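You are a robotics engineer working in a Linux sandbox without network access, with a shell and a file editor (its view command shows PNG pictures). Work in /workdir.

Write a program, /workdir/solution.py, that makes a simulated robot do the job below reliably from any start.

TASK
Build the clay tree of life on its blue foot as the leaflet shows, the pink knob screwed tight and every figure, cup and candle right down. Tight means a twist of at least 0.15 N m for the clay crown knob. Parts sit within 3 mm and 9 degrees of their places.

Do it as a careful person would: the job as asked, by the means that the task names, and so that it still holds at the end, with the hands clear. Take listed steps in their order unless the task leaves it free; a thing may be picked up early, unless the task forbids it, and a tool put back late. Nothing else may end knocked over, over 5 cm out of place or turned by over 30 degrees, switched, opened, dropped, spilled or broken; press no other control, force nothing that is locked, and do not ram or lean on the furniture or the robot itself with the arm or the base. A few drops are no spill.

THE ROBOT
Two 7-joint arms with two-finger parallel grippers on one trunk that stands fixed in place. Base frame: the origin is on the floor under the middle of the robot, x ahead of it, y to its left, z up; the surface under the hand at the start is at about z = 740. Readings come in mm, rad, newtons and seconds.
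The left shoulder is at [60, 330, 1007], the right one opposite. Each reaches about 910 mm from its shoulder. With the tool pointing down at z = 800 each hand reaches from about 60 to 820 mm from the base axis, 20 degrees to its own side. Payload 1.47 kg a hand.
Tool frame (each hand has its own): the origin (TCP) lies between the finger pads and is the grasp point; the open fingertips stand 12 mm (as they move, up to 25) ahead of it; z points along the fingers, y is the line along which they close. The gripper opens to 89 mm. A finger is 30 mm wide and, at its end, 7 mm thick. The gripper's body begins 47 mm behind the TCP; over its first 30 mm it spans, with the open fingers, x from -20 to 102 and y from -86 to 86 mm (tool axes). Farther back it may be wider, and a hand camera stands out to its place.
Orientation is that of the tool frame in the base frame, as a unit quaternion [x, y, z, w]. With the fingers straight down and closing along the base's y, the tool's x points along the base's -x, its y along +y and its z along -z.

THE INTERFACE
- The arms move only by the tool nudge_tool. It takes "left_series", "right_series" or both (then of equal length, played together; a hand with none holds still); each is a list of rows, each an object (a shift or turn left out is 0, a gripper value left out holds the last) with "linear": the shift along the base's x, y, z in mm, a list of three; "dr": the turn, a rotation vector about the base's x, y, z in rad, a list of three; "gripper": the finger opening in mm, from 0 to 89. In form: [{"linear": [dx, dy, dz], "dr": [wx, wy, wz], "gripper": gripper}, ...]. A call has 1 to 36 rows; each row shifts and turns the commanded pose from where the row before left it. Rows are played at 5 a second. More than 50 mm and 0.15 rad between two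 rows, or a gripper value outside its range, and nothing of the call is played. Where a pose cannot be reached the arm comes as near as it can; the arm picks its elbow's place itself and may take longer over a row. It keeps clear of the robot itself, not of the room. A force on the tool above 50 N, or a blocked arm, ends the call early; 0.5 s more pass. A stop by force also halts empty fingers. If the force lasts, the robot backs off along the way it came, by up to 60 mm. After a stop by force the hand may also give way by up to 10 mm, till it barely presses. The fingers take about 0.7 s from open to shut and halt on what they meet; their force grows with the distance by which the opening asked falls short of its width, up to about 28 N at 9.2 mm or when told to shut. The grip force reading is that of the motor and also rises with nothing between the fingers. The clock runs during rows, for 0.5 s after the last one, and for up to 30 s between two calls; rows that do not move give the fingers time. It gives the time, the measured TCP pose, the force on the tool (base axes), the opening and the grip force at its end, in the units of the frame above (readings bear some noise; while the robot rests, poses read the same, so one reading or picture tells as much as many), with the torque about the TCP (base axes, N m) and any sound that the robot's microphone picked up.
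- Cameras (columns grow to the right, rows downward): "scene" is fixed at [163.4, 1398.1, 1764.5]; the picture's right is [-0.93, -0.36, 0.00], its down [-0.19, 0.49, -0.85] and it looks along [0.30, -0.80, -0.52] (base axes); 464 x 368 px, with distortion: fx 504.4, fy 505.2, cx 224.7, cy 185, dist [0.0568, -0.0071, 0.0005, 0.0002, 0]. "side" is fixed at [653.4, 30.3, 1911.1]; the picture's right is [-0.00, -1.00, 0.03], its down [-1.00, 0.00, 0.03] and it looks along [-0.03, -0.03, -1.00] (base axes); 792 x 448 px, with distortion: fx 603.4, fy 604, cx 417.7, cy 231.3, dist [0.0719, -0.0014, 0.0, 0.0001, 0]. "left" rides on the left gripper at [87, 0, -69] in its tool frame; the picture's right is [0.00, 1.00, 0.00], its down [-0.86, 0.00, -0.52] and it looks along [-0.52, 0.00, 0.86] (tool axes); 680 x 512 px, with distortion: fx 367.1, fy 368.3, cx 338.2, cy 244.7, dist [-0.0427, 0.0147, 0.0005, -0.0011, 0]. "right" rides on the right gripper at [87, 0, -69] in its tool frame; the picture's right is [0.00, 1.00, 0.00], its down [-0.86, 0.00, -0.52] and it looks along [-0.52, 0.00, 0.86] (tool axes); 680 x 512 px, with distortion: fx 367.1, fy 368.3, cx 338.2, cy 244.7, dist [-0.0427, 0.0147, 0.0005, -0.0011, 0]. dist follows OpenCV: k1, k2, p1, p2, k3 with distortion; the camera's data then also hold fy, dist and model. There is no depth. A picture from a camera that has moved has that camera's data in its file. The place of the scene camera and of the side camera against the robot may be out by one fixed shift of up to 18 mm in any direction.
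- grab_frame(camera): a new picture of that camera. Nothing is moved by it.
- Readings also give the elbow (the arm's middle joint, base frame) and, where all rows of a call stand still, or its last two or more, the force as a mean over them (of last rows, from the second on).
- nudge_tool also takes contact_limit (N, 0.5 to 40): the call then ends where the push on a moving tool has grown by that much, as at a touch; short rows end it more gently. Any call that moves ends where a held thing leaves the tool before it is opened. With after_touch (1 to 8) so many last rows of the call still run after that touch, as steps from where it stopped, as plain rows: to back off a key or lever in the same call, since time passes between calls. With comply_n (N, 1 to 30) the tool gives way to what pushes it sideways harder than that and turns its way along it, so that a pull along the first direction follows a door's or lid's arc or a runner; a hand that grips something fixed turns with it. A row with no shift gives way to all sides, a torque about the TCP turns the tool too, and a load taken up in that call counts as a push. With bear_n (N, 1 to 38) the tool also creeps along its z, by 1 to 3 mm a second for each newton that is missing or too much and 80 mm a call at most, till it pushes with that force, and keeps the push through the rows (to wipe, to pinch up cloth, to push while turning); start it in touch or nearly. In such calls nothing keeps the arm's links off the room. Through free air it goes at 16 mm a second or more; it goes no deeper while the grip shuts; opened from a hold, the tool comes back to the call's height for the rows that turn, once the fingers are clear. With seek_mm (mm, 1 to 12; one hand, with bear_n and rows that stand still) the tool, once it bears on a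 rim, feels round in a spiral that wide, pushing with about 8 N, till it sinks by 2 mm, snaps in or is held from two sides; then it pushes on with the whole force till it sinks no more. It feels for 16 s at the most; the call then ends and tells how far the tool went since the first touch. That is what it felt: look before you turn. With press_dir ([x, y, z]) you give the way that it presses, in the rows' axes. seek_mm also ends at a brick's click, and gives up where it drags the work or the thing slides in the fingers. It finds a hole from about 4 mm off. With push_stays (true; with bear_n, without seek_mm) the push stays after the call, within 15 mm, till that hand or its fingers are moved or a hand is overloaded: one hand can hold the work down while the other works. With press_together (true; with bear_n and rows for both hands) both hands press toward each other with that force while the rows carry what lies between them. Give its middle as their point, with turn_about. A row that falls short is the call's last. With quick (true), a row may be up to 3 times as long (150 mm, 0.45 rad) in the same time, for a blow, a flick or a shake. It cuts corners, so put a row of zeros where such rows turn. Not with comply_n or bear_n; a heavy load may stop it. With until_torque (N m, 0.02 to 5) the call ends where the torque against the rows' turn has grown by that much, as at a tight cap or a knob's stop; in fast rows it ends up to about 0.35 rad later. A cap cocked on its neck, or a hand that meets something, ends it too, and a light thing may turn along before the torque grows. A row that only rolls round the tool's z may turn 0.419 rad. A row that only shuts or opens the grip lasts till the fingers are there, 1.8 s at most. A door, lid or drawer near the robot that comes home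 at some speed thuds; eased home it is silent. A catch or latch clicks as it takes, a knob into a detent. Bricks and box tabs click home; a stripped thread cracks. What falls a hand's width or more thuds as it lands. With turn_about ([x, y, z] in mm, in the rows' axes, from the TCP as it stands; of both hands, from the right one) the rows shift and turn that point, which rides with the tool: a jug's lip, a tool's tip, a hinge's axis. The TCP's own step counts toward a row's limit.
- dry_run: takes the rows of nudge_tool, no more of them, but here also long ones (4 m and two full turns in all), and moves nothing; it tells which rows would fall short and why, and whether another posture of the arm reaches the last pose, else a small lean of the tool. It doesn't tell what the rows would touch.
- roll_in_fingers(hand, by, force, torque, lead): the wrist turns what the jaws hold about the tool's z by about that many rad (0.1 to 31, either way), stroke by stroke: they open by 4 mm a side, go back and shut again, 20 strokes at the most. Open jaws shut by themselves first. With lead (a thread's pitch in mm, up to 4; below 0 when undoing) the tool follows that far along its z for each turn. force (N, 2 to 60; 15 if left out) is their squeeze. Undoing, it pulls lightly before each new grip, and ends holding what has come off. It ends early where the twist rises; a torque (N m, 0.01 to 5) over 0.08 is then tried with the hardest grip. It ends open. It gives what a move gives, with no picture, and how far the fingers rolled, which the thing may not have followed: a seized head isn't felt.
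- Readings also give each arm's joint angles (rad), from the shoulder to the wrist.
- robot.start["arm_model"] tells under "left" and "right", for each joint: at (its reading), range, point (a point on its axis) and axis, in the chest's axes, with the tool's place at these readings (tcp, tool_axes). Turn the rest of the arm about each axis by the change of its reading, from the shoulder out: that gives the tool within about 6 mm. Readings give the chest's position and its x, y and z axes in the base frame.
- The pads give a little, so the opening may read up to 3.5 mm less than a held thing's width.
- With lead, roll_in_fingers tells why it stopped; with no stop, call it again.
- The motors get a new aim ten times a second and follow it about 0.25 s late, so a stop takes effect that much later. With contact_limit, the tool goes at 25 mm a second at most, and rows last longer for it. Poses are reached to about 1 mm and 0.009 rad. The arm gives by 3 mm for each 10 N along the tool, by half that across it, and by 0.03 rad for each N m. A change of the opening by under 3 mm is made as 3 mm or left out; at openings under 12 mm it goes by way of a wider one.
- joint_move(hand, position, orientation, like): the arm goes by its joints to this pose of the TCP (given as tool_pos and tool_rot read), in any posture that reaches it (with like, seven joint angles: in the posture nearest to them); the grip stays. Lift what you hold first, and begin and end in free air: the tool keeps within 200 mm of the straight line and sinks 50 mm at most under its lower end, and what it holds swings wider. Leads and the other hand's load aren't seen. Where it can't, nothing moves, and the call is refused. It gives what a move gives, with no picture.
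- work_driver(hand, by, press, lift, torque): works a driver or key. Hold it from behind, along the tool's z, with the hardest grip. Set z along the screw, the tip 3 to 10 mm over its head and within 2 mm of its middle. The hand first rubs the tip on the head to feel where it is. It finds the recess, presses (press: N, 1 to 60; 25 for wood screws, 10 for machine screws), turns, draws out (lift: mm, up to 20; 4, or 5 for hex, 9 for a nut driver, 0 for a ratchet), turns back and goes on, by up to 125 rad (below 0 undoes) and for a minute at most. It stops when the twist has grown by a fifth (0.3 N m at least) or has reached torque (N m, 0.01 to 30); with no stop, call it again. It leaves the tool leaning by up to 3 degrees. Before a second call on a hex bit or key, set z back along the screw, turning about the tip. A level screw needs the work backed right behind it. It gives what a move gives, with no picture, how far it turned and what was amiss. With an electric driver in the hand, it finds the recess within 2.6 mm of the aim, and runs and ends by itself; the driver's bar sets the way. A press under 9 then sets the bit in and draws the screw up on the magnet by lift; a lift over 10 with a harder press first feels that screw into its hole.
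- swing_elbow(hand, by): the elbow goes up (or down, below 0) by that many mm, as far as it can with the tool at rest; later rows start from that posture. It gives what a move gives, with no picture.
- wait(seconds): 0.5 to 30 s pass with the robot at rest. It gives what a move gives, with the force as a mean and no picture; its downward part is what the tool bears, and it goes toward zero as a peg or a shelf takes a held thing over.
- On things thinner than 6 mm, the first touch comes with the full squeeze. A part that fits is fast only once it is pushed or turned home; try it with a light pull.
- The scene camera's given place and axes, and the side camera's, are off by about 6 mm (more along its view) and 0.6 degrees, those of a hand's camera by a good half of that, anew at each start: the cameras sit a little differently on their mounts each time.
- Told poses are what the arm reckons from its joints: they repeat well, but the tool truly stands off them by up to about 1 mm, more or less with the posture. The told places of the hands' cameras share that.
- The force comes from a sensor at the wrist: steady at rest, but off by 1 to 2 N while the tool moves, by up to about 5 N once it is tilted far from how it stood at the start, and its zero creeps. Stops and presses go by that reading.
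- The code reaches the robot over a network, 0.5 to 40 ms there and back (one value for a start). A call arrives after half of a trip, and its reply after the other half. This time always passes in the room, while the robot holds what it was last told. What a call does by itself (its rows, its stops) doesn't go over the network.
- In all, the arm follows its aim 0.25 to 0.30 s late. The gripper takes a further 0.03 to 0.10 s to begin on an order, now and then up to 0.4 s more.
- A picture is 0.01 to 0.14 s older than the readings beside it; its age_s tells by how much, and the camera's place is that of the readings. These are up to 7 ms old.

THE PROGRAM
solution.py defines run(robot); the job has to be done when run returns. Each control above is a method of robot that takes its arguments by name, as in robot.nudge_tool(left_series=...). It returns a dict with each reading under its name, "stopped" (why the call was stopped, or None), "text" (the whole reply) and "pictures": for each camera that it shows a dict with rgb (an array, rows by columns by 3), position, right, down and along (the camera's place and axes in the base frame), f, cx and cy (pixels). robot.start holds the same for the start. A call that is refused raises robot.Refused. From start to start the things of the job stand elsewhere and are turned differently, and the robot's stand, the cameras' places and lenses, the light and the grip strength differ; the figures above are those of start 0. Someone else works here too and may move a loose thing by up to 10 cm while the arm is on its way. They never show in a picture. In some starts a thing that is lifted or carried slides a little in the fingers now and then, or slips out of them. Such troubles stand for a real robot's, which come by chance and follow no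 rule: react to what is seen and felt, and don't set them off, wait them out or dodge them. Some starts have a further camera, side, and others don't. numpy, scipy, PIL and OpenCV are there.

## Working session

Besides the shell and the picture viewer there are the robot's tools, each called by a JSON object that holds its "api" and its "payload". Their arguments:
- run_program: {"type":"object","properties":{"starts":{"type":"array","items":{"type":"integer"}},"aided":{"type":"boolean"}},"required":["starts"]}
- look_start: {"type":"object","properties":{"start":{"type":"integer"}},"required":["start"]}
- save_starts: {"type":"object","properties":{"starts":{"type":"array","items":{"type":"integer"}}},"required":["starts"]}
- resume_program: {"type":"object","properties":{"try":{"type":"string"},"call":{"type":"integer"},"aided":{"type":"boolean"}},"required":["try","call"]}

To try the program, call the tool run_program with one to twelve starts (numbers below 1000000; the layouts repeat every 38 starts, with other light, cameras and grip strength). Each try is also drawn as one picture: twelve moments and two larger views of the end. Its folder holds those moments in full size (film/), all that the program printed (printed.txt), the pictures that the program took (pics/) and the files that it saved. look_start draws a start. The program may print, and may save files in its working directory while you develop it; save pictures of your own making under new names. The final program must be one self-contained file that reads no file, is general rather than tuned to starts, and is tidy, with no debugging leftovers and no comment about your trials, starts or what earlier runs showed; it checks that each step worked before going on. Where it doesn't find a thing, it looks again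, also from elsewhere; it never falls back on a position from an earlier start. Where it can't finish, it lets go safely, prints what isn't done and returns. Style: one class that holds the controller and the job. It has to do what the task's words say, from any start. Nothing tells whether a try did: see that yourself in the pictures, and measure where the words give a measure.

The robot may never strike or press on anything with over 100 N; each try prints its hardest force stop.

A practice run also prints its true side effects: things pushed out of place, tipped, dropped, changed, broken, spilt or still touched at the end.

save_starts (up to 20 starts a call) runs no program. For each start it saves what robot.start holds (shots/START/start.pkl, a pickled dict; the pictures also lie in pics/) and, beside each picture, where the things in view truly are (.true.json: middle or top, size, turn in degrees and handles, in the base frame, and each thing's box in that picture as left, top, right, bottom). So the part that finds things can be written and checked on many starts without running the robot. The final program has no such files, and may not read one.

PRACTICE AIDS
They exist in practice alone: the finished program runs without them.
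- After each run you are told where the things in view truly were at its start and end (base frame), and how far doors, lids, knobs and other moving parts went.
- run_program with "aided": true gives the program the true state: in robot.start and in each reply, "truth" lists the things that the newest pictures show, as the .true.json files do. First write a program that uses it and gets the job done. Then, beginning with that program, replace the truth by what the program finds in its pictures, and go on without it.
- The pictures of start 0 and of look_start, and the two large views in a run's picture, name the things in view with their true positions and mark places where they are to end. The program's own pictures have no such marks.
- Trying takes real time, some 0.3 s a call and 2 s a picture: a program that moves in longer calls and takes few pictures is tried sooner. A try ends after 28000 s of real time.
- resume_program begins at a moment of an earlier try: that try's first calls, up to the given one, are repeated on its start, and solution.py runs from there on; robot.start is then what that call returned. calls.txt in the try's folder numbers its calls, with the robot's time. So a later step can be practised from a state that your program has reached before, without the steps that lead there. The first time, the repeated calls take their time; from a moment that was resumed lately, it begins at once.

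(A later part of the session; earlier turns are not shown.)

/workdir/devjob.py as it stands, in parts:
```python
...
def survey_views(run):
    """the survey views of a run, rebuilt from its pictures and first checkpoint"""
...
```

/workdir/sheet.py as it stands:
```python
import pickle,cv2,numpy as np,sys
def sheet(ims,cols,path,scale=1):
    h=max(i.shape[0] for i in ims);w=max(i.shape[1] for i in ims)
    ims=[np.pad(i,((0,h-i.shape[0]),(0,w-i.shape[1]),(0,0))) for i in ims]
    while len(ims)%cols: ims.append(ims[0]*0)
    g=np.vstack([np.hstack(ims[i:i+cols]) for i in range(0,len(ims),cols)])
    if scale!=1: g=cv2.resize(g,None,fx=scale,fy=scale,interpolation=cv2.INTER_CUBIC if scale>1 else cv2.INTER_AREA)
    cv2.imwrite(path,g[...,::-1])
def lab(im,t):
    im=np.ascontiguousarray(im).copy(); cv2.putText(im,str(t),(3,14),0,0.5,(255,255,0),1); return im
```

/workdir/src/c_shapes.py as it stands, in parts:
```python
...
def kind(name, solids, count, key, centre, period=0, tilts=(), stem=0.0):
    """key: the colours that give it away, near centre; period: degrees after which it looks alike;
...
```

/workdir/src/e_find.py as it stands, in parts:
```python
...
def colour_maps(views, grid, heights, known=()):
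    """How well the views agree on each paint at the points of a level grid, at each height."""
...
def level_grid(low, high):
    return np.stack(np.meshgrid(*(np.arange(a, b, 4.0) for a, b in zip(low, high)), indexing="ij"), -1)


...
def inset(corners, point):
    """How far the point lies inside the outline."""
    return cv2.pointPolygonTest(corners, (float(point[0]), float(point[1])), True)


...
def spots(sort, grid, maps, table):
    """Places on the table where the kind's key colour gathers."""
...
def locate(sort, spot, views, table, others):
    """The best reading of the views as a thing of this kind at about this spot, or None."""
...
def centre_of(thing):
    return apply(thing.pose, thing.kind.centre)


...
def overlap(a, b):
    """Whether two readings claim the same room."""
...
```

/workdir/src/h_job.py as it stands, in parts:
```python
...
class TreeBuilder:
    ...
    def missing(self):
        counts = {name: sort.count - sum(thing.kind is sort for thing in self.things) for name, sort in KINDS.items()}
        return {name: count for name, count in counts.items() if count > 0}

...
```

```bash
cd /workdir && cat src/e_find.py; ls runs/025_start55/pics | head -30
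```

```text
# ---------------------------------------------------------------- finding things

def spread_directions(count):
    height = 1 - (2 * np.arange(count) + 1) / count
    around = np.arange(count) * np.pi * (3 - 5 ** 0.5)
    return np.column_stack([np.cos(around), np.sin(around), 0 * height]) * np.sqrt(1 - height ** 2)[:, None] \
        + np.outer(height, Z)


DIRECTIONS = spread_directions(300)


def develop(view, rgb):
    view.rgb = np.float32(rgb)
    cell = np.clip(cv2.GaussianBlur(view.rgb, (0, 0), 0.7), 0, 255).astype(np.int32) >> 2
    view.cell = (cell[..., 0] << 12) + (cell[..., 1] << 6) + cell[..., 2]


def make_view(picture, place, gain, fingers):
    rgb, f, centre = straightened(picture)
    view = Record(f=f, centre=centre, pose=place, fingers=fingers)
    develop(view, rgb * gain)
    view.hidden = silhouette(view, fingers, 3)
    return view


def silhouette(view, bodies, grow=0):
    mask = np.zeros(view.rgb.shape[:2], np.uint8)
    for solids, place in bodies:
        for piece in solids:
            corners = apply(place, piece.points)
            if apply(inverse(view.pose), corners)[:, 2].min() > 5:
                cv2.fillConvexPoly(mask, cv2.convexHull(np.int32(project(view, corners).round())), 1)
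    return cv2.dilate(mask, np.ones((2 * grow + 1, 2 * grow + 1), np.uint8)) > 0


def pixels_of(view, points):
    """Rows and columns of the points, and whether they are in open view."""
    pixels = project(view, points)
    inside = in_picture(view, pixels)
    columns, rows = np.moveaxis(np.where(inside[..., None], pixels + 0.5, 0).astype(int), -1, 0)
    return rows, columns, inside & ~view.hidden[rows, columns]


def look_of(sort, direction):
    """Evenly spread points on and just round the kind as seen from one of the DIRECTIONS."""
    if direction not in sort.looks:
        frame = pose(sort.centre + DIRECTIONS[direction] * 3000) @ aligning(Z, -DIRECTIONS[direction])
        flat = apply(inverse(frame), sort.corners)[:, :2]
        step = np.sqrt(np.ptp(flat, axis=0).prod() / 400)
        lines = (np.arange(a - 2.5 * step, b + 3 * step, step) for a, b in zip(flat.min(0), flat.max(0)))
        grid = np.stack(np.meshgrid(*lines, [3000.0]), -1).reshape(-1, 3) @ frame[:3, :3].T
        grid /= np.linalg.norm(grid, axis=1, keepdims=True)
        depth, index = cast(sort.solids, frame[:3, 3], grid)
        hit = np.flatnonzero(index >= 0)
        gap, nearest = cKDTree(3000 * grid[hit]).query(3000 * grid)
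        keep = (gap == 0) | (gap > 1.2 * step) & (gap < 2.5 * step)
        source = hit[nearest[keep]]
        sort.looks[direction] = Record(
            points=frame[:3, 3] + grid[keep] * depth[source, None], inside=gap[keep] == 0, area=step ** 2,
            colours=np.array([piece.colour for piece in sort.solids])[index[source]])
    return sort.looks[direction]


def agreement(sort, places, views, ground=-np.inf, others=()):
    """For each pose: the area whose colour is right less the area where it is wrong, and the area seen."""
    places = np.asarray(places)
    gain, area = np.zeros((2, len(places)))
    centres = places[:, :3, :3] @ sort.centre + places[:, :3, 3]
    for view in views:
        toward = np.einsum("nji,nj->ni", places[:, :3, :3], view.pose[:3, 3] - centres)
        nearest = (toward @ DIRECTIONS.T).argmax(1)
        for direction in np.unique(nearest):
            look, group = look_of(sort, direction), nearest == direction
            world = look.points @ places[group, :3, :3].transpose(0, 2, 1) + places[group, None, :3, 3]
            rows, columns, open_ = pixels_of(view, world)
            open_ &= world[..., 2] > ground - np.where(look.inside, 0.5, 50)
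            if others:
                depth = first_hit(view, others, project(view, world))[0].reshape(open_.shape)
                open_ &= depth > np.linalg.norm(world - view.pose[:3, 3], axis=2) - np.where(look.inside, 1.5, 6)
            chance = CHANCES[view.cell[rows, columns], look.colours]
            gain[group] += look.area * (np.where(look.inside, 2 * chance - 1, -1.5 * chance) * open_).sum(1)
            area[group] += look.area * (open_ & look.inside).sum(1)
    return gain / len(views), area / len(views)


def climb(sort, places, views, ground, moves, scales):
    """Moves each pose for as long as that makes it agree better with the views."""
    places = np.array(places)
    rows = np.arange(len(places))
    for scale in scales:
        steps = [np.zeros(6)] + [way * scale * np.array(move, float) for move in moves for way in (-1, 1)]
        centres = places[:, :3, :3] @ sort.centre + places[:, :3, 3]
        frames = [turn(Z, heading(place[:3, 0]))[:3, :3] for place in places]
        tries = np.array([[moved(place, np.r_[frame @ step[:3], step[3:]], centre) for step in steps]
                          for place, centre, frame in zip(places, centres, frames)])
        gain = agreement(sort, tries.reshape(-1, 4, 4), views, ground)[0].reshape(len(places), -1)
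        places, best = tries[rows, gain.argmax(1)], gain.max(1)
    return places[np.argsort(-best)]


def leeway(sizes, frame=np.eye(4)):
    """The covariance of a pose, from its spread in mm and degrees along a frame's axes."""
    moves = np.kron(np.eye(2), frame[:3, :3]) * np.r_[sizes[:3], np.radians(sizes[3:])]
    return moves @ moves.T


def fit(sort, place, views, freedom, others=(), reaches=(5, 3, 2, 2), ground=None):
    """Lays the outline on the pictures' edges; freedom is the pose's covariance, or its spread in the base's axes."""
    start, centre = place, apply(place, sort.centre)
    firmness = np.linalg.inv(freedom if np.ndim(freedom) == 2 else leeway(freedom))
    for reach in reaches:
        middle = apply(place, sort.centre)
        terms = [edge_terms(view, sort.solids, place, [*view.fingers, *others], reach, middle) for view in views]
        offsets, merit, slopes = (np.concatenate(column) for column in zip(*terms))
        drift = np.r_[middle - centre, rotation_between(start, place)]
        prior, pull = firmness, -firmness @ drift
        if ground is not None:
            corners = apply(place, sort.corners)
            lowest = corners[corners[:, 2].argmin()]
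            row = np.r_[Z, np.cross(lowest - middle, Z)]
            prior, pull = prior + np.outer(row, row), pull + row * (ground - lowest[2])
        step = np.zeros(6)
        for width in (reach, reach / 2, reach / 3):
            weights = 0.5 * merit / (1 + ((offsets - slopes @ step) / width) ** 2) ** 2
            normal = slopes.T @ (slopes * weights[:, None]) + prior
            step = np.linalg.solve(normal, slopes.T @ (weights * offsets) + pull)
        place = moved(place, step, middle)
    matched = (merit > 0.2) & (np.abs(offsets - slopes @ step) < 1.2)
    gain, area = (value[0] for value in agreement(sort, [place], views, others=others))
    return Record(kind=sort, pose=place, edges=matched.sum() / max(len(matched), 20), gain=gain,
                  colour=gain / max(area, 1), area=area)


def best_views(views, point, count):
    """The nearest views that have the point in open sight."""
    around = point + np.array([(0, 0, 0), (12, 0, 0), (-12, 0, 0), (0, 12, 0), (0, -12, 0)])
    views = [view for view in views if pixels_of(view, around)[2].all()]
    return sorted(views, key=lambda view: np.linalg.norm(view.pose[:3, 3] - point))[:count]


def claims(view, things):
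    """For each pixel, one bit for each paint that known things account for there."""
    bits = np.zeros(view.rgb.shape[:2], np.int32)
    for thing in things:
        for colour in {piece.colour for piece in thing.kind.solids}:
            pieces = [piece for piece in thing.kind.solids if piece.colour == colour]
            bits[silhouette(view, [(pieces, thing.pose)], 2)] |= -1 if thing.kind.name == "leaflet" else 1 << colour
    return bits


def colour_maps(views, grid, heights, known=()):
    """How well the views agree on each paint at the points of a level grid, at each height."""
    total = np.zeros((len(heights), *grid.shape[:2], len(COLOURS)), np.float32)
    count = np.full((*total.shape[:3], 1), 0.2, np.float32)
    for view in views:
        bits = claims(view, known)
        for level, height in enumerate(heights):
            rows, columns, open_ = pixels_of(view, np.dstack([grid, np.full(grid.shape[:2], height)]))
            rows, columns = rows[open_], columns[open_]
            free = ~bits[rows, columns, None] >> np.arange(len(COLOURS)) & 1
            total[level, open_] += CHANCES[view.cell[rows, columns]] * free
            count[level, open_] += 1
    return total / count


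def level_grid(low, high):
    return np.stack(np.meshgrid(*(np.arange(a, b, 4.0) for a, b in zip(low, high)), indexing="ij"), -1)


def table_outline(views, height):
    """The corners of the largest stretch of wood in front of the robot."""
    grid = level_grid((100, -900), (1300, 900))
    wood = colour_maps(views, grid, [height])[0][..., [COLOURS.index("table"), COLOURS.index("rack")]].sum(-1) > 0.6
    _, labels, sizes, _ = cv2.connectedComponentsWithStats(cv2.erode(np.uint8(wood), np.ones((3, 3))))
    top = np.float32(grid[labels == 1 + sizes[1:, cv2.CC_STAT_AREA].argmax()])
    return cv2.boxPoints(cv2.minAreaRect(top))


def backdrop(table):
    """Points on what stands along the table's far edge, and on the shelf above it."""
    far = table.corners[:, 0].max()
    section = [(far - 80, z) for z in range(0, 600, 20)] + [(x, 590) for x in np.arange(far - 170, far - 80, 20)]
    return np.array([(x, y, table.height + z) for x, z in section for y in range(-800, 801, 20)])


def inset(corners, point):
    """How far the point lies inside the outline."""
    return cv2.pointPolygonTest(corners, (float(point[0]), float(point[1])), True)


def in_field(table, point):
    """Whether the point lies on the open part of the table."""
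    return inset(table.corners, point) > 15 and point[0] < table.corners[:, 0].max() - 130


def spots(sort, grid, maps, table):
    """Places on the table where the kind's key colour gathers."""
    blur = 1.5 if sort.size < 60 else 3 if "bough" in sort.name else 10
    strength = np.max([cv2.GaussianBlur(level, (0, 0), blur) - cv2.GaussianBlur(level, (0, 0), 4 * blur)
                       for level in maps[..., sort.key].sum(-1)], 0)
    reach = int(4 * blur) | 1
    peaks = (strength >= cv2.dilate(strength, np.ones((reach, reach)))) & (strength > 0.1)
    found = grid[peaks][np.argsort(-strength[peaks])]
    return [spot for spot in found if inset(table.corners, spot) > 5][:4 * sort.count + 8]


def attitudes(sort, tilt):
    """Ways in which the kind may stand or lie at this tilt."""
    period = max(sort.period, 1)
    if tilt % 180 == 0:
        return [turn(X, tilt) @ turn(Z, yaw) for yaw in range(0, period, 10)]
    return [turn(Z, yaw) @ turn(Y, tilt) @ turn(Z, roll) for roll in range(0, period, 45) for yaw in range(0, 360, 20)]


def sight_line(sort, view, point):
    """The direction in which the view has the kind's key colour, close to the point."""
    pixel = project(view, point)
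    radius = min(sort.size, 60) * view.f / np.linalg.norm(point - view.pose[:3, 3])
    offsets = np.stack(np.meshgrid(*[np.linspace(-radius, radius, 25)] * 2), -1).reshape(-1, 2)
    offsets = offsets[np.linalg.norm(offsets, axis=1) <= radius]
    for _ in range(3):
        near = np.clip(pixel + offsets, 0, np.array(view.cell.shape[::-1]) - 1).astype(int)
        weights = CHANCES[view.cell[near[:, 1], near[:, 0]]][:, sort.key].sum(1) + 1e-6
        pixel = pixel + weights @ offsets / weights.sum()
    return rays(view, pixel)[0]


def resting(sort, attitude, origin, direction, ground):
    """The pose in which the kind rests on the ground with its centre on a line."""
    centre = apply(attitude, sort.centre)
    height = ground + centre[2] - (sort.corners @ attitude[2, :3]).min()
    return pose(origin + direction * (height - origin[2]) / direction[2] - centre) @ attitude


def locate(sort, spot, views, table, others):
    """The best reading of the views as a thing of this kind at about this spot, or None."""
    middle = np.r_[spot[:2], table.height + 22]
    views = best_views(views, middle, 4)
    if not views:
        return None
    on_rack = sort.size < 60 and any((np.abs(apply(inverse(other.pose), middle)[:2]) < (108, 68)).all()
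                                     for other in others if other.kind.name == "rack")
    ground = table.height + RACK_TOP * on_rack
    line = (views[0].pose[:3, 3], sight_line(sort, views[0], middle)) if sort.loose else (middle, Z)
    rests = [(tilt, ground) for tilt in sort.tilts or [0]] + [(0, ground - sort.stem)] * bool(on_rack and sort.stem)
    stride = np.clip(sort.size / 12, 2.5, 12)
    moves = [(stride, 0, 0, 0, 0, 0), (0, stride, 0, 0, 0, 0), (0, 0, 0, 0, 0, stride / sort.size)]
    for scales in [(3, 2, 2, 1, 1, 0.5, 0.5)] if sort.loose else [(6, 4, 4, 2, 2, 2, 1), (2, 1, 1, 1, 0.5)]:
        groups = [np.array([resting(sort, each, *line, level) for each in attitudes(sort, tilt)])
                  for tilt, level in rests]
        places = np.concatenate([group[np.argsort(-agreement(sort, group, views, ground)[0])[:6]] for group in groups])
        places = climb(sort, places, views, ground, moves, scales)
        line = (apply(places[0], sort.centre), Z)
    gain, area = agreement(sort, places, views, ground)
    if gain[0] <= 0.15 * area[0]:
        return None
    starts, found, bodies = [], [], bodies_of(others)
    for place in places[gain > 0.75 * gain[0]]:
        if len(starts) < 4 and all(difference(sort, place, other) > 25 for other in starts):
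            starts.append(place)
            if abs(place[2, 2]) > 0.999:
                found.append(fit(sort, place, views, (8, 8, 0.05, 0.02, 0.02, 15), bodies, (8, 5, 3, 2, 2)))
            else:
                found.append(fit(sort, place, views, (6, 6, 6, 20, 20, 20), bodies, (5, 4, 3, 2, 2), ground))
    return max(found, key=merit_of)


def remeasure(thing, views, table, others):
    """The best reading of the views as this thing at about its known pose, or None."""
    sort, bodies = thing.kind, bodies_of(others)
    standing = abs(thing.pose[2, 2]) > 0.999 and thing.pose[2, 3] < table.height + RACK_TOP + 3
    freedom = (4, 4, 0.3, 0.05, 0.05, 10) if standing else (4, 4, 2, 12, 12, 12)
    readings = [fit(sort, thing.pose, views, freedom, bodies, (9, 6, 4, 3, 2)),
                locate(sort, centre_of(thing), views, table, others)]
    readings = [each for each in readings if each and each.edges > 0.4 and each.colour > 0.1
                and not any(overlap(each, other) for other in others)]
    return max(readings, key=merit_of, default=None)


def absent(thing, views, others):
    """Whether the views have the thing's place in open sight, and show something else there."""
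    gain, area = (value[0] for value in agreement(thing.kind, [thing.pose], views, others=others))
    return area > 0.25 * thing.kind.size ** 2 and gain < -0.25 * area


def shifted(thing, view, others):
    """Whether the view shows the thing away from its known pose."""
    found = fit(thing.kind, thing.pose, [view], (3, 3, 0.1, 0.1, 0.1, 5), others, (9, 6, 4, 2))
    return found.area > 60 and (found.edges < 0.25 or np.linalg.norm(centre_of(found) - centre_of(thing)) > 3)


def fit_held(sort, place, views, tool, lean):
    """The pose of a part in the fingers: about as expected, unless it has clearly slid along the pads.

    Only a second view tells much of its distance from the camera."""
    lens, middle = views[0].pose[:3, 3], apply(place, sort.centre)
    x, _, z = tool[:3, :3].T @ (middle - lens)
    sight, yaw = tool @ turn(Y, np.degrees(np.arctan2(x, z))), leeway((0, 0, 0, 0, 0, 3), place)
    freedom = leeway((2, 1, 0.1 if len(views) == 1 else 2, lean / 3, lean, lean / 3), sight) + yaw
    steady = fit(sort, place, views, freedom, reaches=(12, 9, 6, 4, 3, 2))
    if steady.edges > 0.7:
        return steady

    def nearness(candidate):
        return 1 / np.sum((apply(candidate, sort.centre) - lens) ** 2)

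    pivot, starts = apply(tool, (0, 0, 12)) if sort.size > 60 else middle, []
    for degrees in range(-60, 61, 10):
        places = [moved(place, np.r_[tool[:3, :3] @ (x, 0, z), np.radians(degrees) * tool[:3, 1]], pivot)
                  for x in range(-15, 16, 3) for z in range(-9, 19, 3)]
        gains = agreement(sort, places, views)[0] * list(map(nearness, places))
        starts.append((gains.max(), places[gains.argmax()]))
    freedom = leeway((4, 0.5, 4, 2, 10, 2), tool) + yaw
    slid = max((fit(sort, start, views, freedom, reaches=(12, 9, 6, 4, 3, 2, 2))
                for _, start in sorted(starts, key=lambda each: -each[0])[:7]),
               key=lambda found: merit_of(found) * nearness(found.pose))
    clear = slid.edges > max(0.42, steady.edges + 0.25) and slid.colour > steady.colour - 0.05
    return slid if clear else steady


def in_sight(lens, points, blockers):
    """Whether nothing stands between the lens and the points."""
    spans = np.linalg.norm(np.subtract(points, lens), axis=1)
    directions = np.subtract(points, lens) / spans[:, None]
    return all((cast(solids, apply(inverse(place), lens), directions @ place[:3, :3])[0] > spans - 3).all()
               for solids, place in blockers)


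def difference(sort, a, b):
    """Degrees by which two poses of the kind look turned."""
    lean = angle(a[:3, 2], b[:3, 2])
    if not sort.period:
        return lean
    righted = aligning(b[:3, 2], a[:3, 2]) @ b
    return max(lean, abs(wrap(heading(a[:3, :3].T @ righted[:3, 0]), sort.period)))


def merit_of(thing):
    return thing.gain * (0.3 + thing.edges) * (1.08 if thing.pose[2, 2] > 0.999 else 1)


def centre_of(thing):
    return apply(thing.pose, thing.kind.centre)


def bodies_of(things):
    return [(thing.kind.solids, thing.pose) for thing in things]


def overlap(a, b):
    """Whether two readings claim the same room."""
    small, large = sorted((a, b), key=lambda thing: thing.kind.size)
    if np.linalg.norm(centre_of(a) - centre_of(b)) > small.kind.size + large.kind.size:
        return False
    points = apply(inverse(large.pose) @ small.pose, small.kind.skin)
    inside = np.any([(points @ piece.normals.T + piece.offsets).max(1) < 1.5 for piece in large.kind.solids], 0)
    return inside.mean() > (0.45 if large.kind.name == "rack" and small.kind.loose else 0.2)


def detect(views, table, wanted, known=()):
    """Up to the wanted number of things of each kind, apart from those that are known."""
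    grid = level_grid(table.corners.min(0) - 20, table.corners.max(0) + 20)
    things = list(known)
    for names in (["foot", "rack", "leaflet"], ["wide bough"], ["narrow bough"],
                  [name for name, sort in KINDS.items() if sort.loose]):
        sorts = [KINDS[name] for name in names if wanted.get(name)]
        if not sorts:
            continue
        maps = colour_maps(views, grid, table.height + np.array([10, 22, 34, 46]), things)
        readings = [locate(sort, spot, views, table, things)
                    for sort in sorts for spot in spots(sort, grid, maps, table)]
        for thing in sorted(filter(None, readings), key=merit_of, reverse=True):
            room = wanted[thing.kind.name] - sum(other.kind is thing.kind for other in things[len(known):])
            clear = thing.edges > 0.42 and in_field(table, centre_of(thing)) if thing.kind.loose else thing.edges > 0.2
            if room and clear and not any(overlap(thing, other) for other in things):
                things.append(thing)
    return things[len(known):]


def calibrate(shots, things, reaches):
    """The move of a hand camera, in its own axes, that lays its fingers and the upright things on its pictures.

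    Returns that move and how far the table lies above where the things were taken to stand."""
    spread = np.r_[4, 4, 4, np.radians([0.5] * 3), 2, np.tile([3, 3, 0.05], len(things))]
    values = np.zeros(len(spread))
    for reach in reaches:
        mount, rows = moved(np.eye(4), values[:6], np.zeros(3)), []
        places = [moved(thing.pose, np.r_[x, y, values[6], 0, 0, yaw], thing.pose[:3, 3])
                  for thing, (x, y, yaw) in zip(things, values[7:].reshape(-1, 3))]
        bodies = [(thing.kind.solids, place) for thing, place in zip(things, places)]
        for shot in shots:
            view = Record(**{**vars(shot), "pose": shot.pose @ mount})
            targets = [(FINGER, place, [(KNUCKLE, place)], None) for _, place in view.fingers]
            targets += [(*body, view.fingers + bodies[:k] + bodies[k + 1:], 7 + 3 * k) for k, body in enumerate(bodies)]
            for solids, place, others, column in targets:
                offsets, merit, slopes = edge_terms(view, solids, place, others, reach, place[:3, 3], 4.0)
                row = np.zeros((len(offsets), len(spread)))
                about_lens = slopes[:, 3:] + np.cross(place[:3, 3] - view.pose[:3, 3], slopes[:, :3])
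                row[:, :3], row[:, 3:6] = -slopes[:, :3] @ view.pose[:3, :3], -about_lens @ view.pose[:3, :3]
                if column:
                    row[:, [column, column + 1, 6, column + 2]] = slopes[:, [0, 1, 2, 5]]
                rows.append((offsets, merit * (1 if column else 0.2), row))
        offsets, merit, slopes = (np.concatenate(column) for column in zip(*rows))
        step = np.zeros(len(spread))
        for width in (reach, reach / 2, reach / 3):
            weights = merit / (1 + ((offsets - slopes @ step) / width) ** 2) ** 2
            step = np.linalg.solve(slopes.T @ (slopes * weights[:, None]) + np.diag(spread ** -2),
                                   slopes.T @ (weights * offsets) - values / spread ** 2)
        values += step
    return moved(np.eye(4), values[:6], np.zeros(3)), values[6]
000_left.json
000_left.png
000_right.json
000_right.png
000_scene.json
000_scene.png
000_side.json
000_side.png
005_left.json
005_left.png
008_left.json
008_left.png
012_left.json
012_left.png
015_left.json
015_left.png
019_left.json
019_left.png
022_left.json
022_left.png
026_left.json
026_left.png
032_right.json
032_right.png
035_right.json
035_right.png
039_right.json
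039_right.png
042_right.json
042_right.png
```

View /workdir/runs/025_start55/film.png

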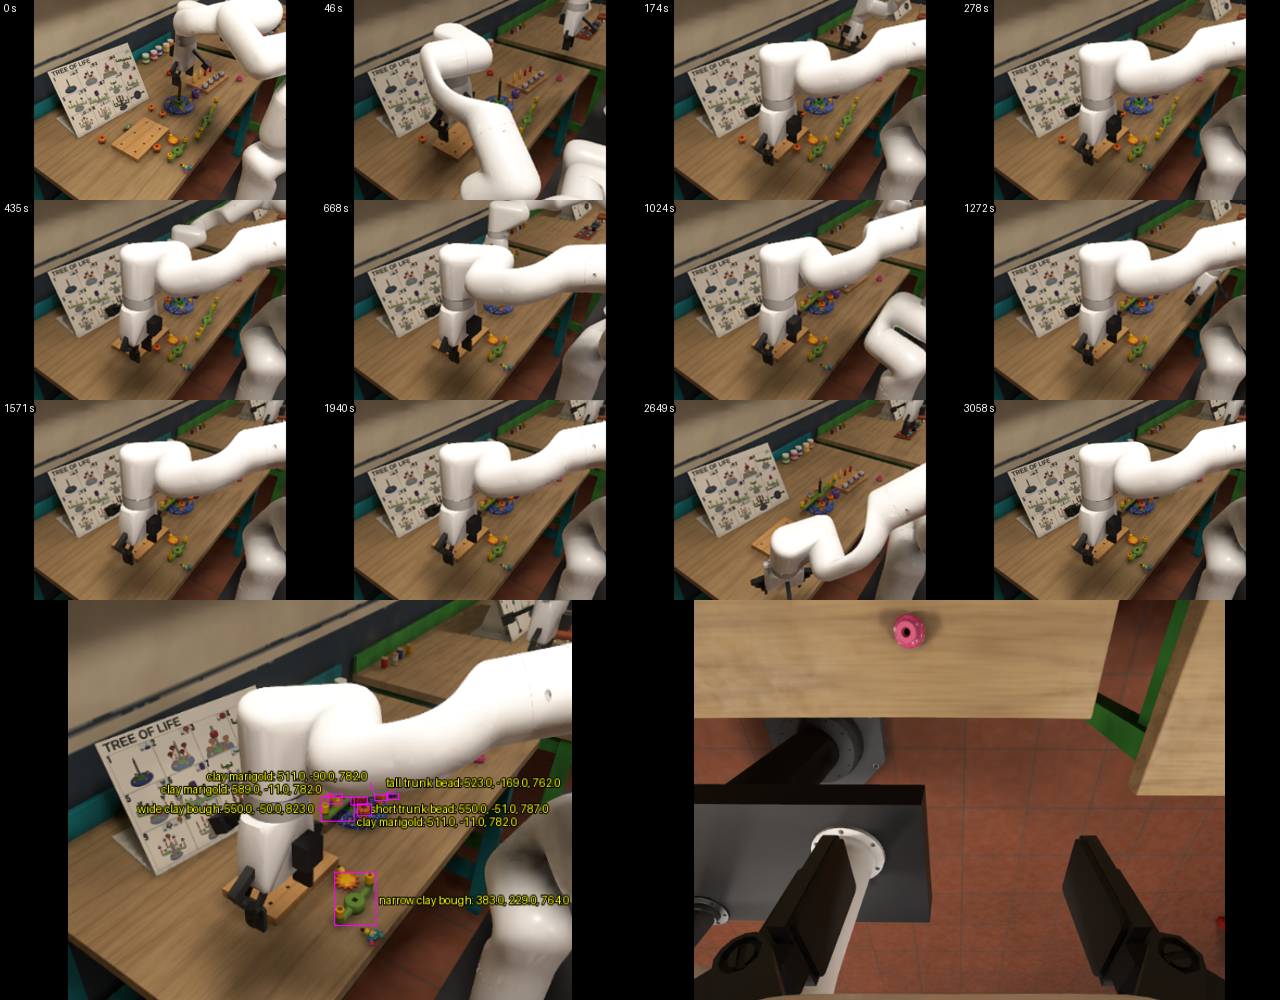

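```bash
cd /workdir && cat > t40.py <<'E'
from devjob import *
for run in ('runs/025_start55','runs/025_start56'):
    b,V=survey_views(run); print(run,b.table.corners.round().tolist(),b.missing())
    sort=KINDS['bird']; known=[t for t in b.things if t.kind is not sort]
    grid = level_grid(b.table.corners.min(0) - 20, b.table.corners.max(0) + 20)
    maps=colour_maps(V,grid,b.table.height+np.array([10,22,34,46]),known)
    for sp in spots(sort,grid,maps,b.table):
        f=locate(sort,sp,V,b.table,known); print(sp,round(inset(b.table.corners,sp)),f and (centre_of(f),round(f.edges,2),round(f.colour,2),round(inset(b.table.corners,centre_of(f))),[o.kind.name for o in known if overlap(f,o)]))
E
time python3 t40.py; grep -n "bird" runs/025_start56/log.txt | head -30
```

```text
runs/025_start55 [[304.0, -696.0], [1016.0, -696.0], [1016.0, 592.0], [304.0, 592.0]] {'bird': 1}
[648. 220.] 344 (array([642.7, 226.4, 750.5]), np.float64(0.72), np.float64(0.48), 339, [])
[ 972. -360.] 44 (array([1052.2, -369.7,  756.4]), np.float64(0.05), np.float64(0.29), -36, [])
[ 976. -572.] 40 (array([1041. , -571.8,  756.5]), np.float64(0.15), np.float64(0.41), -25, [])
[ 972. -504.] 44 (array([1061.4, -508. ,  757.8]), np.float64(0.09), np.float64(0.21), -45, [])
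[ 976. -432.] 40 (array([1063.9, -411.8,  756.3]), np.float64(0.07), np.float64(0.37), -48, [])
[ 972. -640.] 44 (array([1037.3, -656.1,  756.9]), np.float64(0.08), np.float64(0.42), -21, [])
[1008. -504.] 8 (array([1074.8, -515.2,  761.8]), np.float64(0.03), np.float64(0.29), -59, [])
[ 972. -288.] 44 (array([1027.4, -273.9,  756.1]), np.float64(0.12), np.float64(0.39), -11, [])
[ 944. -280.] 72 None
[976. 528.] 40 None
[972. 448.] 44 None
[1000. -168.] 16 (array([1046.4, -139.6,  757.4]), np.float64(0.0), np.float64(0.38), -30, [])
[ 940. -672.] 24 None
[ 568. -672.] 24 None
[ 944. -216.] 72 (array([1021.9, -205.1,  752.8]), np.float64(0.17), np.float64(0.3), -6, [])
[976. -24.] 40 None
runs/025_start56 [[304.0, 792.0], [304.0, -496.0], [1016.0, -496.0], [1016.0, 792.0]] {'bird': 1}
[656. 496.] 296 (array([652.2, 499.2, 751. ]), np.float64(0.78), np.float64(0.5), 293, [])
[316. 456.] 12 (array([315.4, 456.9, 751.7]), np.float64(0.88), np.float64(0.67), 11, [])
[ 968. -156.] 48 (array([1064.9, -170.7,  757.4]), np.float64(0.06), np.float64(0.32), -49, [])
[ 968. -296.] 48 (array([1060.9, -295. ,  750.8]), np.float64(0.13), np.float64(0.39), -45, [])
[ 968. -228.] 48 (array([1061.5, -224.2,  751.1]), np.float64(0.13), np.float64(0.35), -46, [])
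[ 972. -368.] 44 (array([1066.2, -378.3,  755.2]), np.float64(0.05), np.float64(0.32), -50, [])
[ 972. -440.] 44 (array([1049.7, -452.5,  759.4]), np.float64(0.05), np.float64(0.35), -34, [])
[972. -84.] 44 (array([1044.4,  -60.7,  757.7]), np.float64(0.03), np.float64(0.3), -28, [])
[1000.  780.] 12 (array([1032.8,  794.5,  749.2]), np.float64(0.12), np.float64(0.43), -17, [])
[968. 764.] 28 (array([1034.3,  780. ,  751. ]), np.float64(0.08), np.float64(0.43), -18, [])
[944. 744.] 48 (array([1027.1,  759.9,  750.5]), np.float64(0.18), np.float64(0.36), -11, [])
[972. 152.] 44 (array([1019.6,  147.3,  755.4]), np.float64(0.14), np.float64(0.38), -4, [])
[888. 780.] 12 None
[988. 688.] 28 (array([1063.4,  709.5,  751.6]), np.float64(0.0), np.float64(0.42), -47, [])
[972. 680.] 44 (array([1061.5,  708.7,  751.6]), np.float64(0.0), np.float64(0.42), -45, [])
[492. 772.] 20 None
6:survey missing {'bird': 1} table 739.7874434201337
7: SEARCH [660.  148.  739.8] {'bird': 1}
24: SEARCH [500.   0.   0.] {'bird': 1}
33: SEARCH [680.1 436.1 767.1] {'bird': 1}
124:== m227 call 768 t1296 cpu216 wall1513 left bird
133:== m239 call 803 t1345 cpu221 wall1557 left bird
143: seated left bird d [-0.2  0.4 -0.2] rot1.0 e0.88 c0.74 a743 
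144:== m239 call 856 t1418 cpu225 wall1630 right bird
153:== m240 call 890 t1483 cpu238 wall1687 right bird
164: seated right bird d [ 0.2 -0.2  1.3] rot0.3 e0.78 c0.67 a539 
real	0m19.387s
user	0m19.907s
sys	0m0.232s
```

```bash
cd /workdir && grep -A4 "left the tool; the commanded pose is now the measured one$" runs/02[2-5]*/log.txt | grep -E "PRINT|SEARCH|found" | sed -E 's/runs\///; s/\/log.txt//; s/: stopped in row.*//' | cut -c1-130; sed -n '/call 276/,/call 307/p' runs/025_start86/log.txt | grep -v settled; ls runs/025_start86/pics | sed -n '/^29/,/^32/p' | grep png; cat t37.py; grep -n "\.loose\b[^(]" src/*.py
```

```text
023_start52-PRINT wide bough: the fingers did not close on the sun
023_start52:PRINT left bird: the left hand was stopped
023_start52- SEARCH [463.6 -58.5 830. ] {'bird': 1}
023_start52-  found bird [494.2 -37.  748.1] tilt 80 e0.79
023_start76:PRINT knob: the right hand was stopped
023_start76- SEARCH [ 525.1 -508.5  813.3] {'knob': 1}
023_start76-  found knob [ 500.5 -556.6  760. ] tilt 109 e0.87
023_start84:PRINT lower left cup: the left hand fell short
023_start84- SEARCH [ 566.2 -134.5  963.8] {'cup': 1}
023_start84-  found cup [ 590.4 -147.8  750.1] tilt 47 e0.85
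024_start43:PRINT upper right cup: the right hand was stopped
024_start43- SEARCH [ 586.5 -260.   826. ] {'cup': 1}
024_start43-  found cup [ 578.7 -262.3  761.6] tilt 0 e0.71
025_start51:PRINT short bead: the right hand fell short
025_start51- SEARCH [ 534.  -349.7  977.7] {'short bead': 1}
025_start51-  found short bead [ 548.4 -207.2  739.6] tilt 0 e0.92
025_start51:PRINT wide bough: the left hand fell short
025_start51- SEARCH [478.4  47.7 976.8] {'wide bough': 1}
025_start51-  found wide bough [466.4  17.2 739.7] tilt 0 e0.94
025_start51:PRINT narrow bough: the left hand fell short
025_start51- SEARCH [496.4 295.  974.9] {'narrow bough': 1}
025_start51-  found narrow bough [465.8 395.8 739.6] tilt 0 e0.94
025_start51:PRINT narrow bough: the left hand was stopped
025_start51- SEARCH [467.3 397.8 804. ] {'narrow bough': 1}
025_start51-  found narrow bough [469.4 391.8 739.7] tilt 0 e0.95
025_start86:PRINT wide bough: the right hand fell short
025_start86- SEARCH [ 376.7 -106.4  929.7] {'wide bough': 1}
025_start86-  found wide bough [430.6 -54.4 739.8] tilt 0 e0.22
== m216 call 276 t386 cpu62 wall393 wide bough
 plan right w25 pick 0/9 o47 place 0/10 c0.7 
 plan right w14 pick 0/10 o26 place 0/10 c0.0 
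 choose right [368.8 -55.6 739.8] tilt 0
 examine d [-0.3 -0.3  0.7] rot0 e0.94 c0.87 n2
 plan right w17 pick 0/9 o56 place 0/5 c1.2 
  shut to 18.0 F [-0.4 -0.1 -0.5]
   [296] STOP nudge_tool: stopped in row 5 (right hand): the held thing left the tool; the commanded pose is now the measured one
PRINT wide bough: the right hand fell short: stopped in row 5 (right hand): the held thing left the tool; the commanded pose is now the measured one
  forget wide bough [368.5 -55.8 740.5]
 SEARCH [ 376.7 -106.4  929.7] {'wide bough': 1}
  found wide bough [430.6 -54.4 739.8] tilt 0 e0.22
== m220 call 307 t439 cpu66 wall444 wide bough
from t28 import *
import json
from PIL import Image
run,n,name=sys.argv[1:4]; b=offline(f'runs/{run}/state{n}.pkl')
ts=b.loose(KINDS[name]); ims=[]
for t in ts: print(t.pose[:3,3],angle(t.pose[:3,2],Z)); ims.append(topview(b,centre_of(t),130,out=None,k=1.6))
for c in sys.argv[4:]:
    f=glob.glob(f'runs/{run}/pics/{int(c):03d}_*.png')[0]; ims.append(lab(np.array(Image.open(f).convert('RGB'))[::-1,::-1].copy(),c))
sheet(ims,3,'tmp/a.png')
src/e_find.py:246:    line = (views[0].pose[:3, 3], sight_line(sort, views[0], middle)) if sort.loose else (middle, Z)
src/e_find.py:250:    for scales in [(3, 2, 2, 1, 1, 0.5, 0.5)] if sort.loose else [(6, 4, 4, 2, 2, 2, 1), (2, 1, 1, 1, 0.5)]:
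src/e_find.py:359:    return inside.mean() > (0.45 if large.kind.name == "rack" and small.kind.loose else 0.2)
src/e_find.py:367:                  [name for name, sort in KINDS.items() if sort.loose]):
src/e_find.py:376:            clear = thing.edges > 0.42 and in_field(table, centre_of(thing)) if thing.kind.loose else thing.edges > 0.2
```

```bash
cd /workdir && ls runs/025_start86/pics | grep png | awk -F_ '$1>=296 && $1<=323' | tr '\n' ' '; python3 t37.py 025_start86 307 "wide bough" $(ls runs/025_start86/pics | grep png | awk -F_ '$1>=296 && $1<=323 {print $1}' | head -5); grep -n "shut to" -A1 runs/025_start53/log.txt | head -3; grep -n "wide bough" -A12 runs/025_start53/log.txt | grep -v settled | head -30
```

```text
312_right.png 318_right.png 322_right.png [430.6 -54.4 739.8] 0.00012633830743890908
13:  shut to 31.5 F [0.1 0.1 0.2]
14-  settled 0.5 1.3
--
68:== m216 call 308 t443 cpu74 wall464 wide bough
69- plan right w25 pick 0/10 o47 place 0/10 c0.7 
70- choose right [396.8  48.8 739.3] tilt 0
71- examine d [-0.9  1.   0.4] rot0 e0.93 c0.81 n2
72- plan right w17 pick -0/9 o56 place 0/5 c1.2 
73-  shut to 18.1 F [0.  0.3 0.2]
74-  hold n1 d [0.1 0.  0. ] r [-0.2  0.1  0.2] e0.88 c0.88 True
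75-  hold n1 d [ 0.  -0.  -0.1] r [-0.  0. -0.] e0.86 c0.90 True
76-  lower left -0.8 off [0.3 1.2] 86:[-1.   0.3  0.7] 83:[-0.4  0.5 -0.1] 81:[-0.2  0.6 -0.4] 69:[0.4 0.5 0.4] 57:[-0.1  0.6 -0.1] 45:[-0.1  0.7  0.1] 33:[0.  0.7 0. ] 9:[0.4 0.6 0.1] 5:[-0.4  0.7 -0.2] -1:[ 0.5 -0.3  1.6] -1:[-1.1 -1.5  5.1]
77: seated wide bough d [-0.4  0.2 -0.7] rot0.5 e0.87 c0.72 a1863 
78-== m217 call 363 t511 cpu78 wall567 left bird
79- choose left [307.3 378.7 746.8] tilt 80
80-   [366] joint_move 
81- examine d [ 0.4 -0.3  0. ] rot0 e0.81 c0.59 n2
82- plan left w40 pick -1/4 o52 place 80/6 c6.5 
83-  shut to 35.7 F [-0.3  0.3 -0.4]
84-  hold n1 d [-0.4 -1.3 -0.4] r [-3.6  0.8 -3. ] e0.66 c0.74 True
85:  track wide bough d [ 0.5 -1.8  0.7] r [ 0.5 -0.3 -0.1] e0.94 c0.88 a1433
86-  hold n1 d [ 0.  -0.3 -0. ] r [ 0.6 -0.4  0.5] e0.59 c0.69 True
87-  hold n2 d [ 0.5 -0.1 -0.1] r [1.  0.7 1.2] e0.50 c0.54 True
88-  track foot d [ 0.9 -1.7 -0. ] r [-0.  0.  1.] e0.56 c0.47 a3356
89-  lower left -2.3 off [0.5 0.3] 9:[0.1 0.4 0.5] 8:[0.2 0.2 0.6] 4:[0.2 0.5 0.3] -2:[ 0.4 -0.1  1.3] -2:[-0.2  0.2  3.5]
90- seated left bird d [ 0.2  0.5 -0.3] rot1.1 e0.82 c0.60 a586 
91-== m242 call 414 t581 cpu85 wall658 right bird
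92- choose left [471.6 495.4 751.7] tilt 94
93- examine d [ 0.9  0.  -0.5] rot1 e0.81 c0.70 n2
94- plan left w15 pick -15/4 o55 place -2/10 c4.9 REST [403.7 -12.6 750.3] t80
95-  shut to 14.5 F [-0.1  0.1 -1.4]
96-  hold n1 d [-0.3 -0.6 -0.2] r [-0.6  0.3 -1.9] e0.75 c0.79 True
97-  lower left -3.1 off [ 0.5 -0.1] -3:[-0.1  0.2  1. ] -3:[-0.9  1.2  4.6]
```

View /workdir/tmp/a.png

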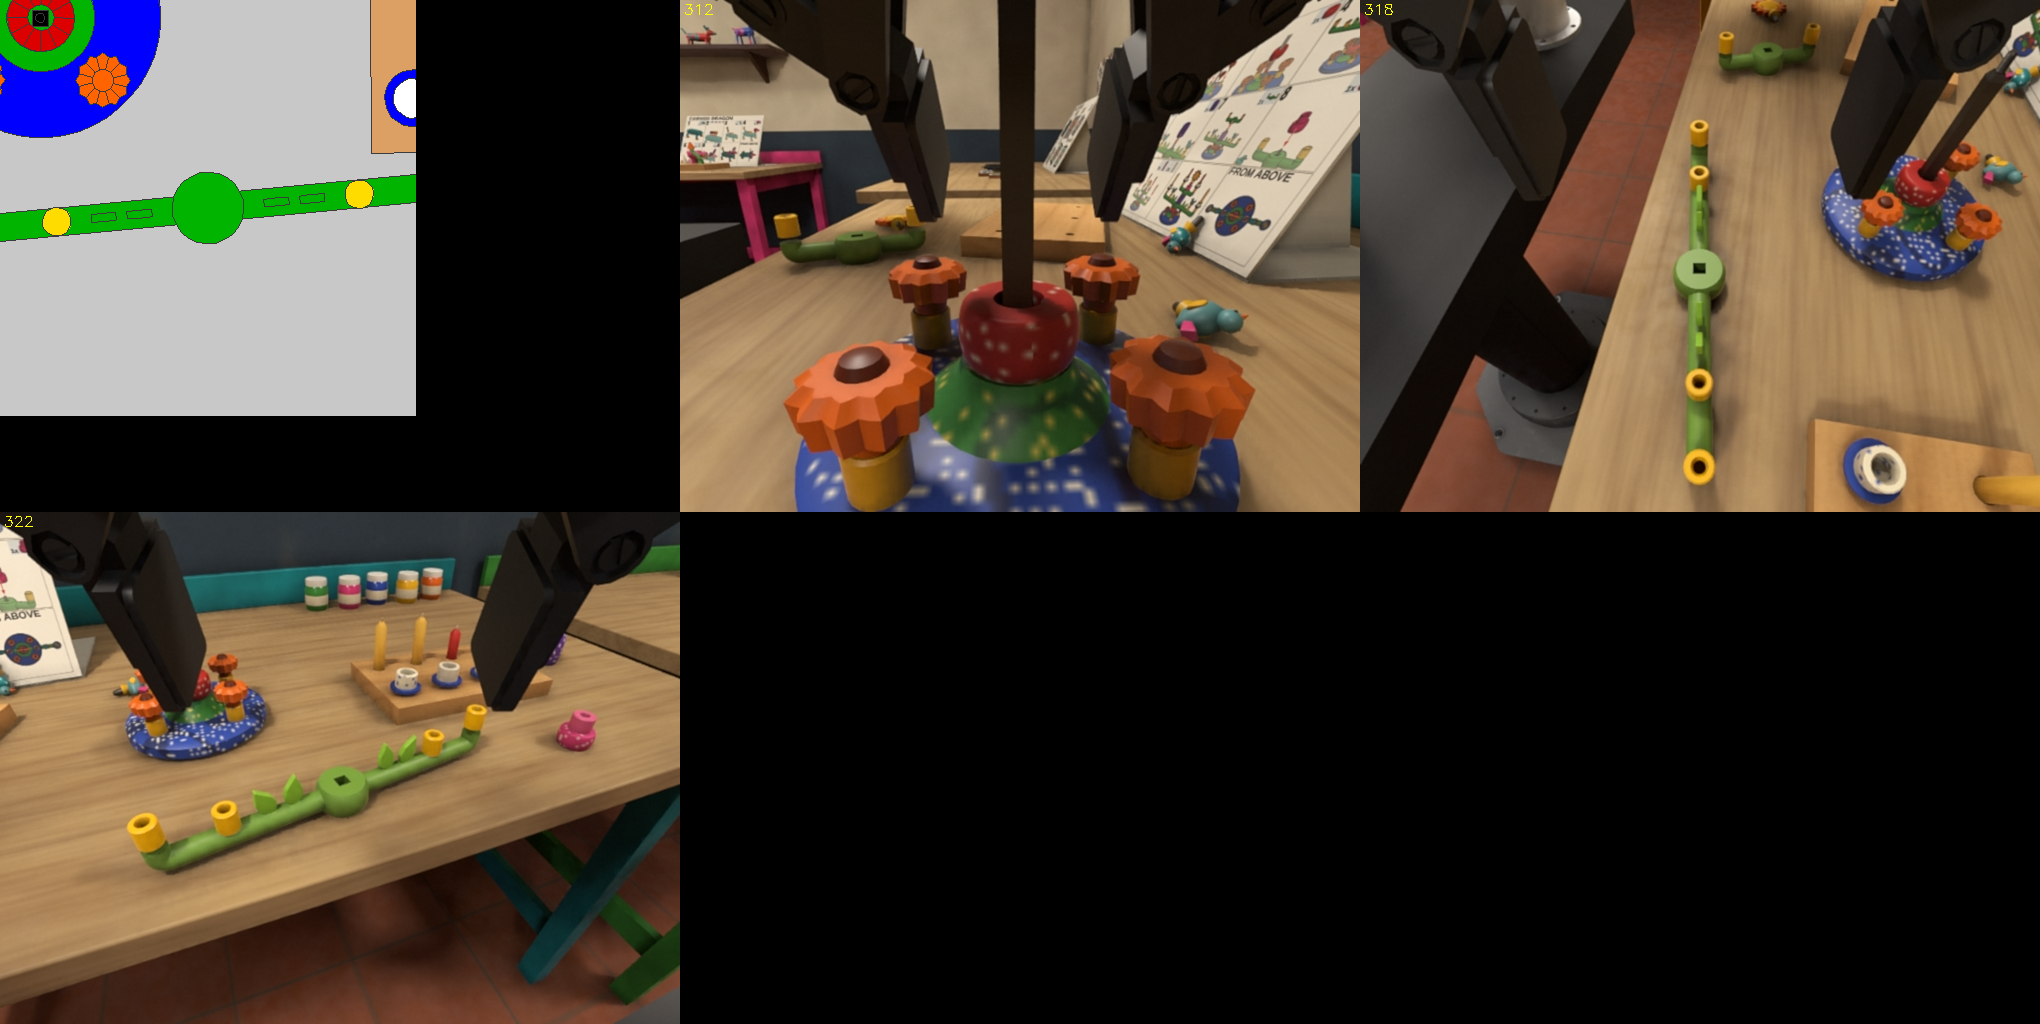

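```bash
cd /workdir && ls runs/025_start86/pics | grep png | awk -F_ '$1>=322 && $1<=400' | tr '\n' ' '; cat > pics.py <<'E'
from lib import *
import glob
from PIL import Image
run=sys.argv[1]; ims=[]
for c in sys.argv[2:]:
    f=glob.glob(f'runs/{run}/pics/{int(c):03d}_*.png')[0]; ims.append(lab(cv2.resize(np.array(Image.open(f).convert('RGB'))[::-1,::-1].copy(),None,fx=.7,fy=.7,interpolation=cv2.INTER_AREA),c))
sheet(ims,3,'tmp/a.png')
E
python3 pics.py 025_start86 $(ls runs/025_start86/pics | grep png | awk -F_ '$1>=335 && $1<=400 {print $1}' | head -6); sed -n '325,345p' runs/025_start86/calls.txt | cut -c1-150
```

```text
322_right.png 328_right.png 341_right.png 346_right.png 350_right.png 354_right.png 358_right.png 363_right.png 367_right.png 371_right.png 375_right.png 380_right.png 386_left.png 390_left.png 397_right.png 325 465.3 s nudge_tool
326 466.3 s wait
327 466.3 s grab_frame
328 466.5 s dry_run
329 474.0 s nudge_tool
330 475.0 s wait
331 475.0 s grab_frame
332 476.4 s dry_run
333 477.1 s nudge_tool
334 478.1 s wait
335 478.1 s grab_frame
336 478.2 s dry_run
337 485.8 s nudge_tool
338 486.8 s wait
339 486.8 s grab_frame
340 487.6 s dry_run
341 493.1 s nudge_tool
342 493.2 s dry_run
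343 496.2 s nudge_tool
344 497.2 s wait
345 497.2 s grab_frame
```

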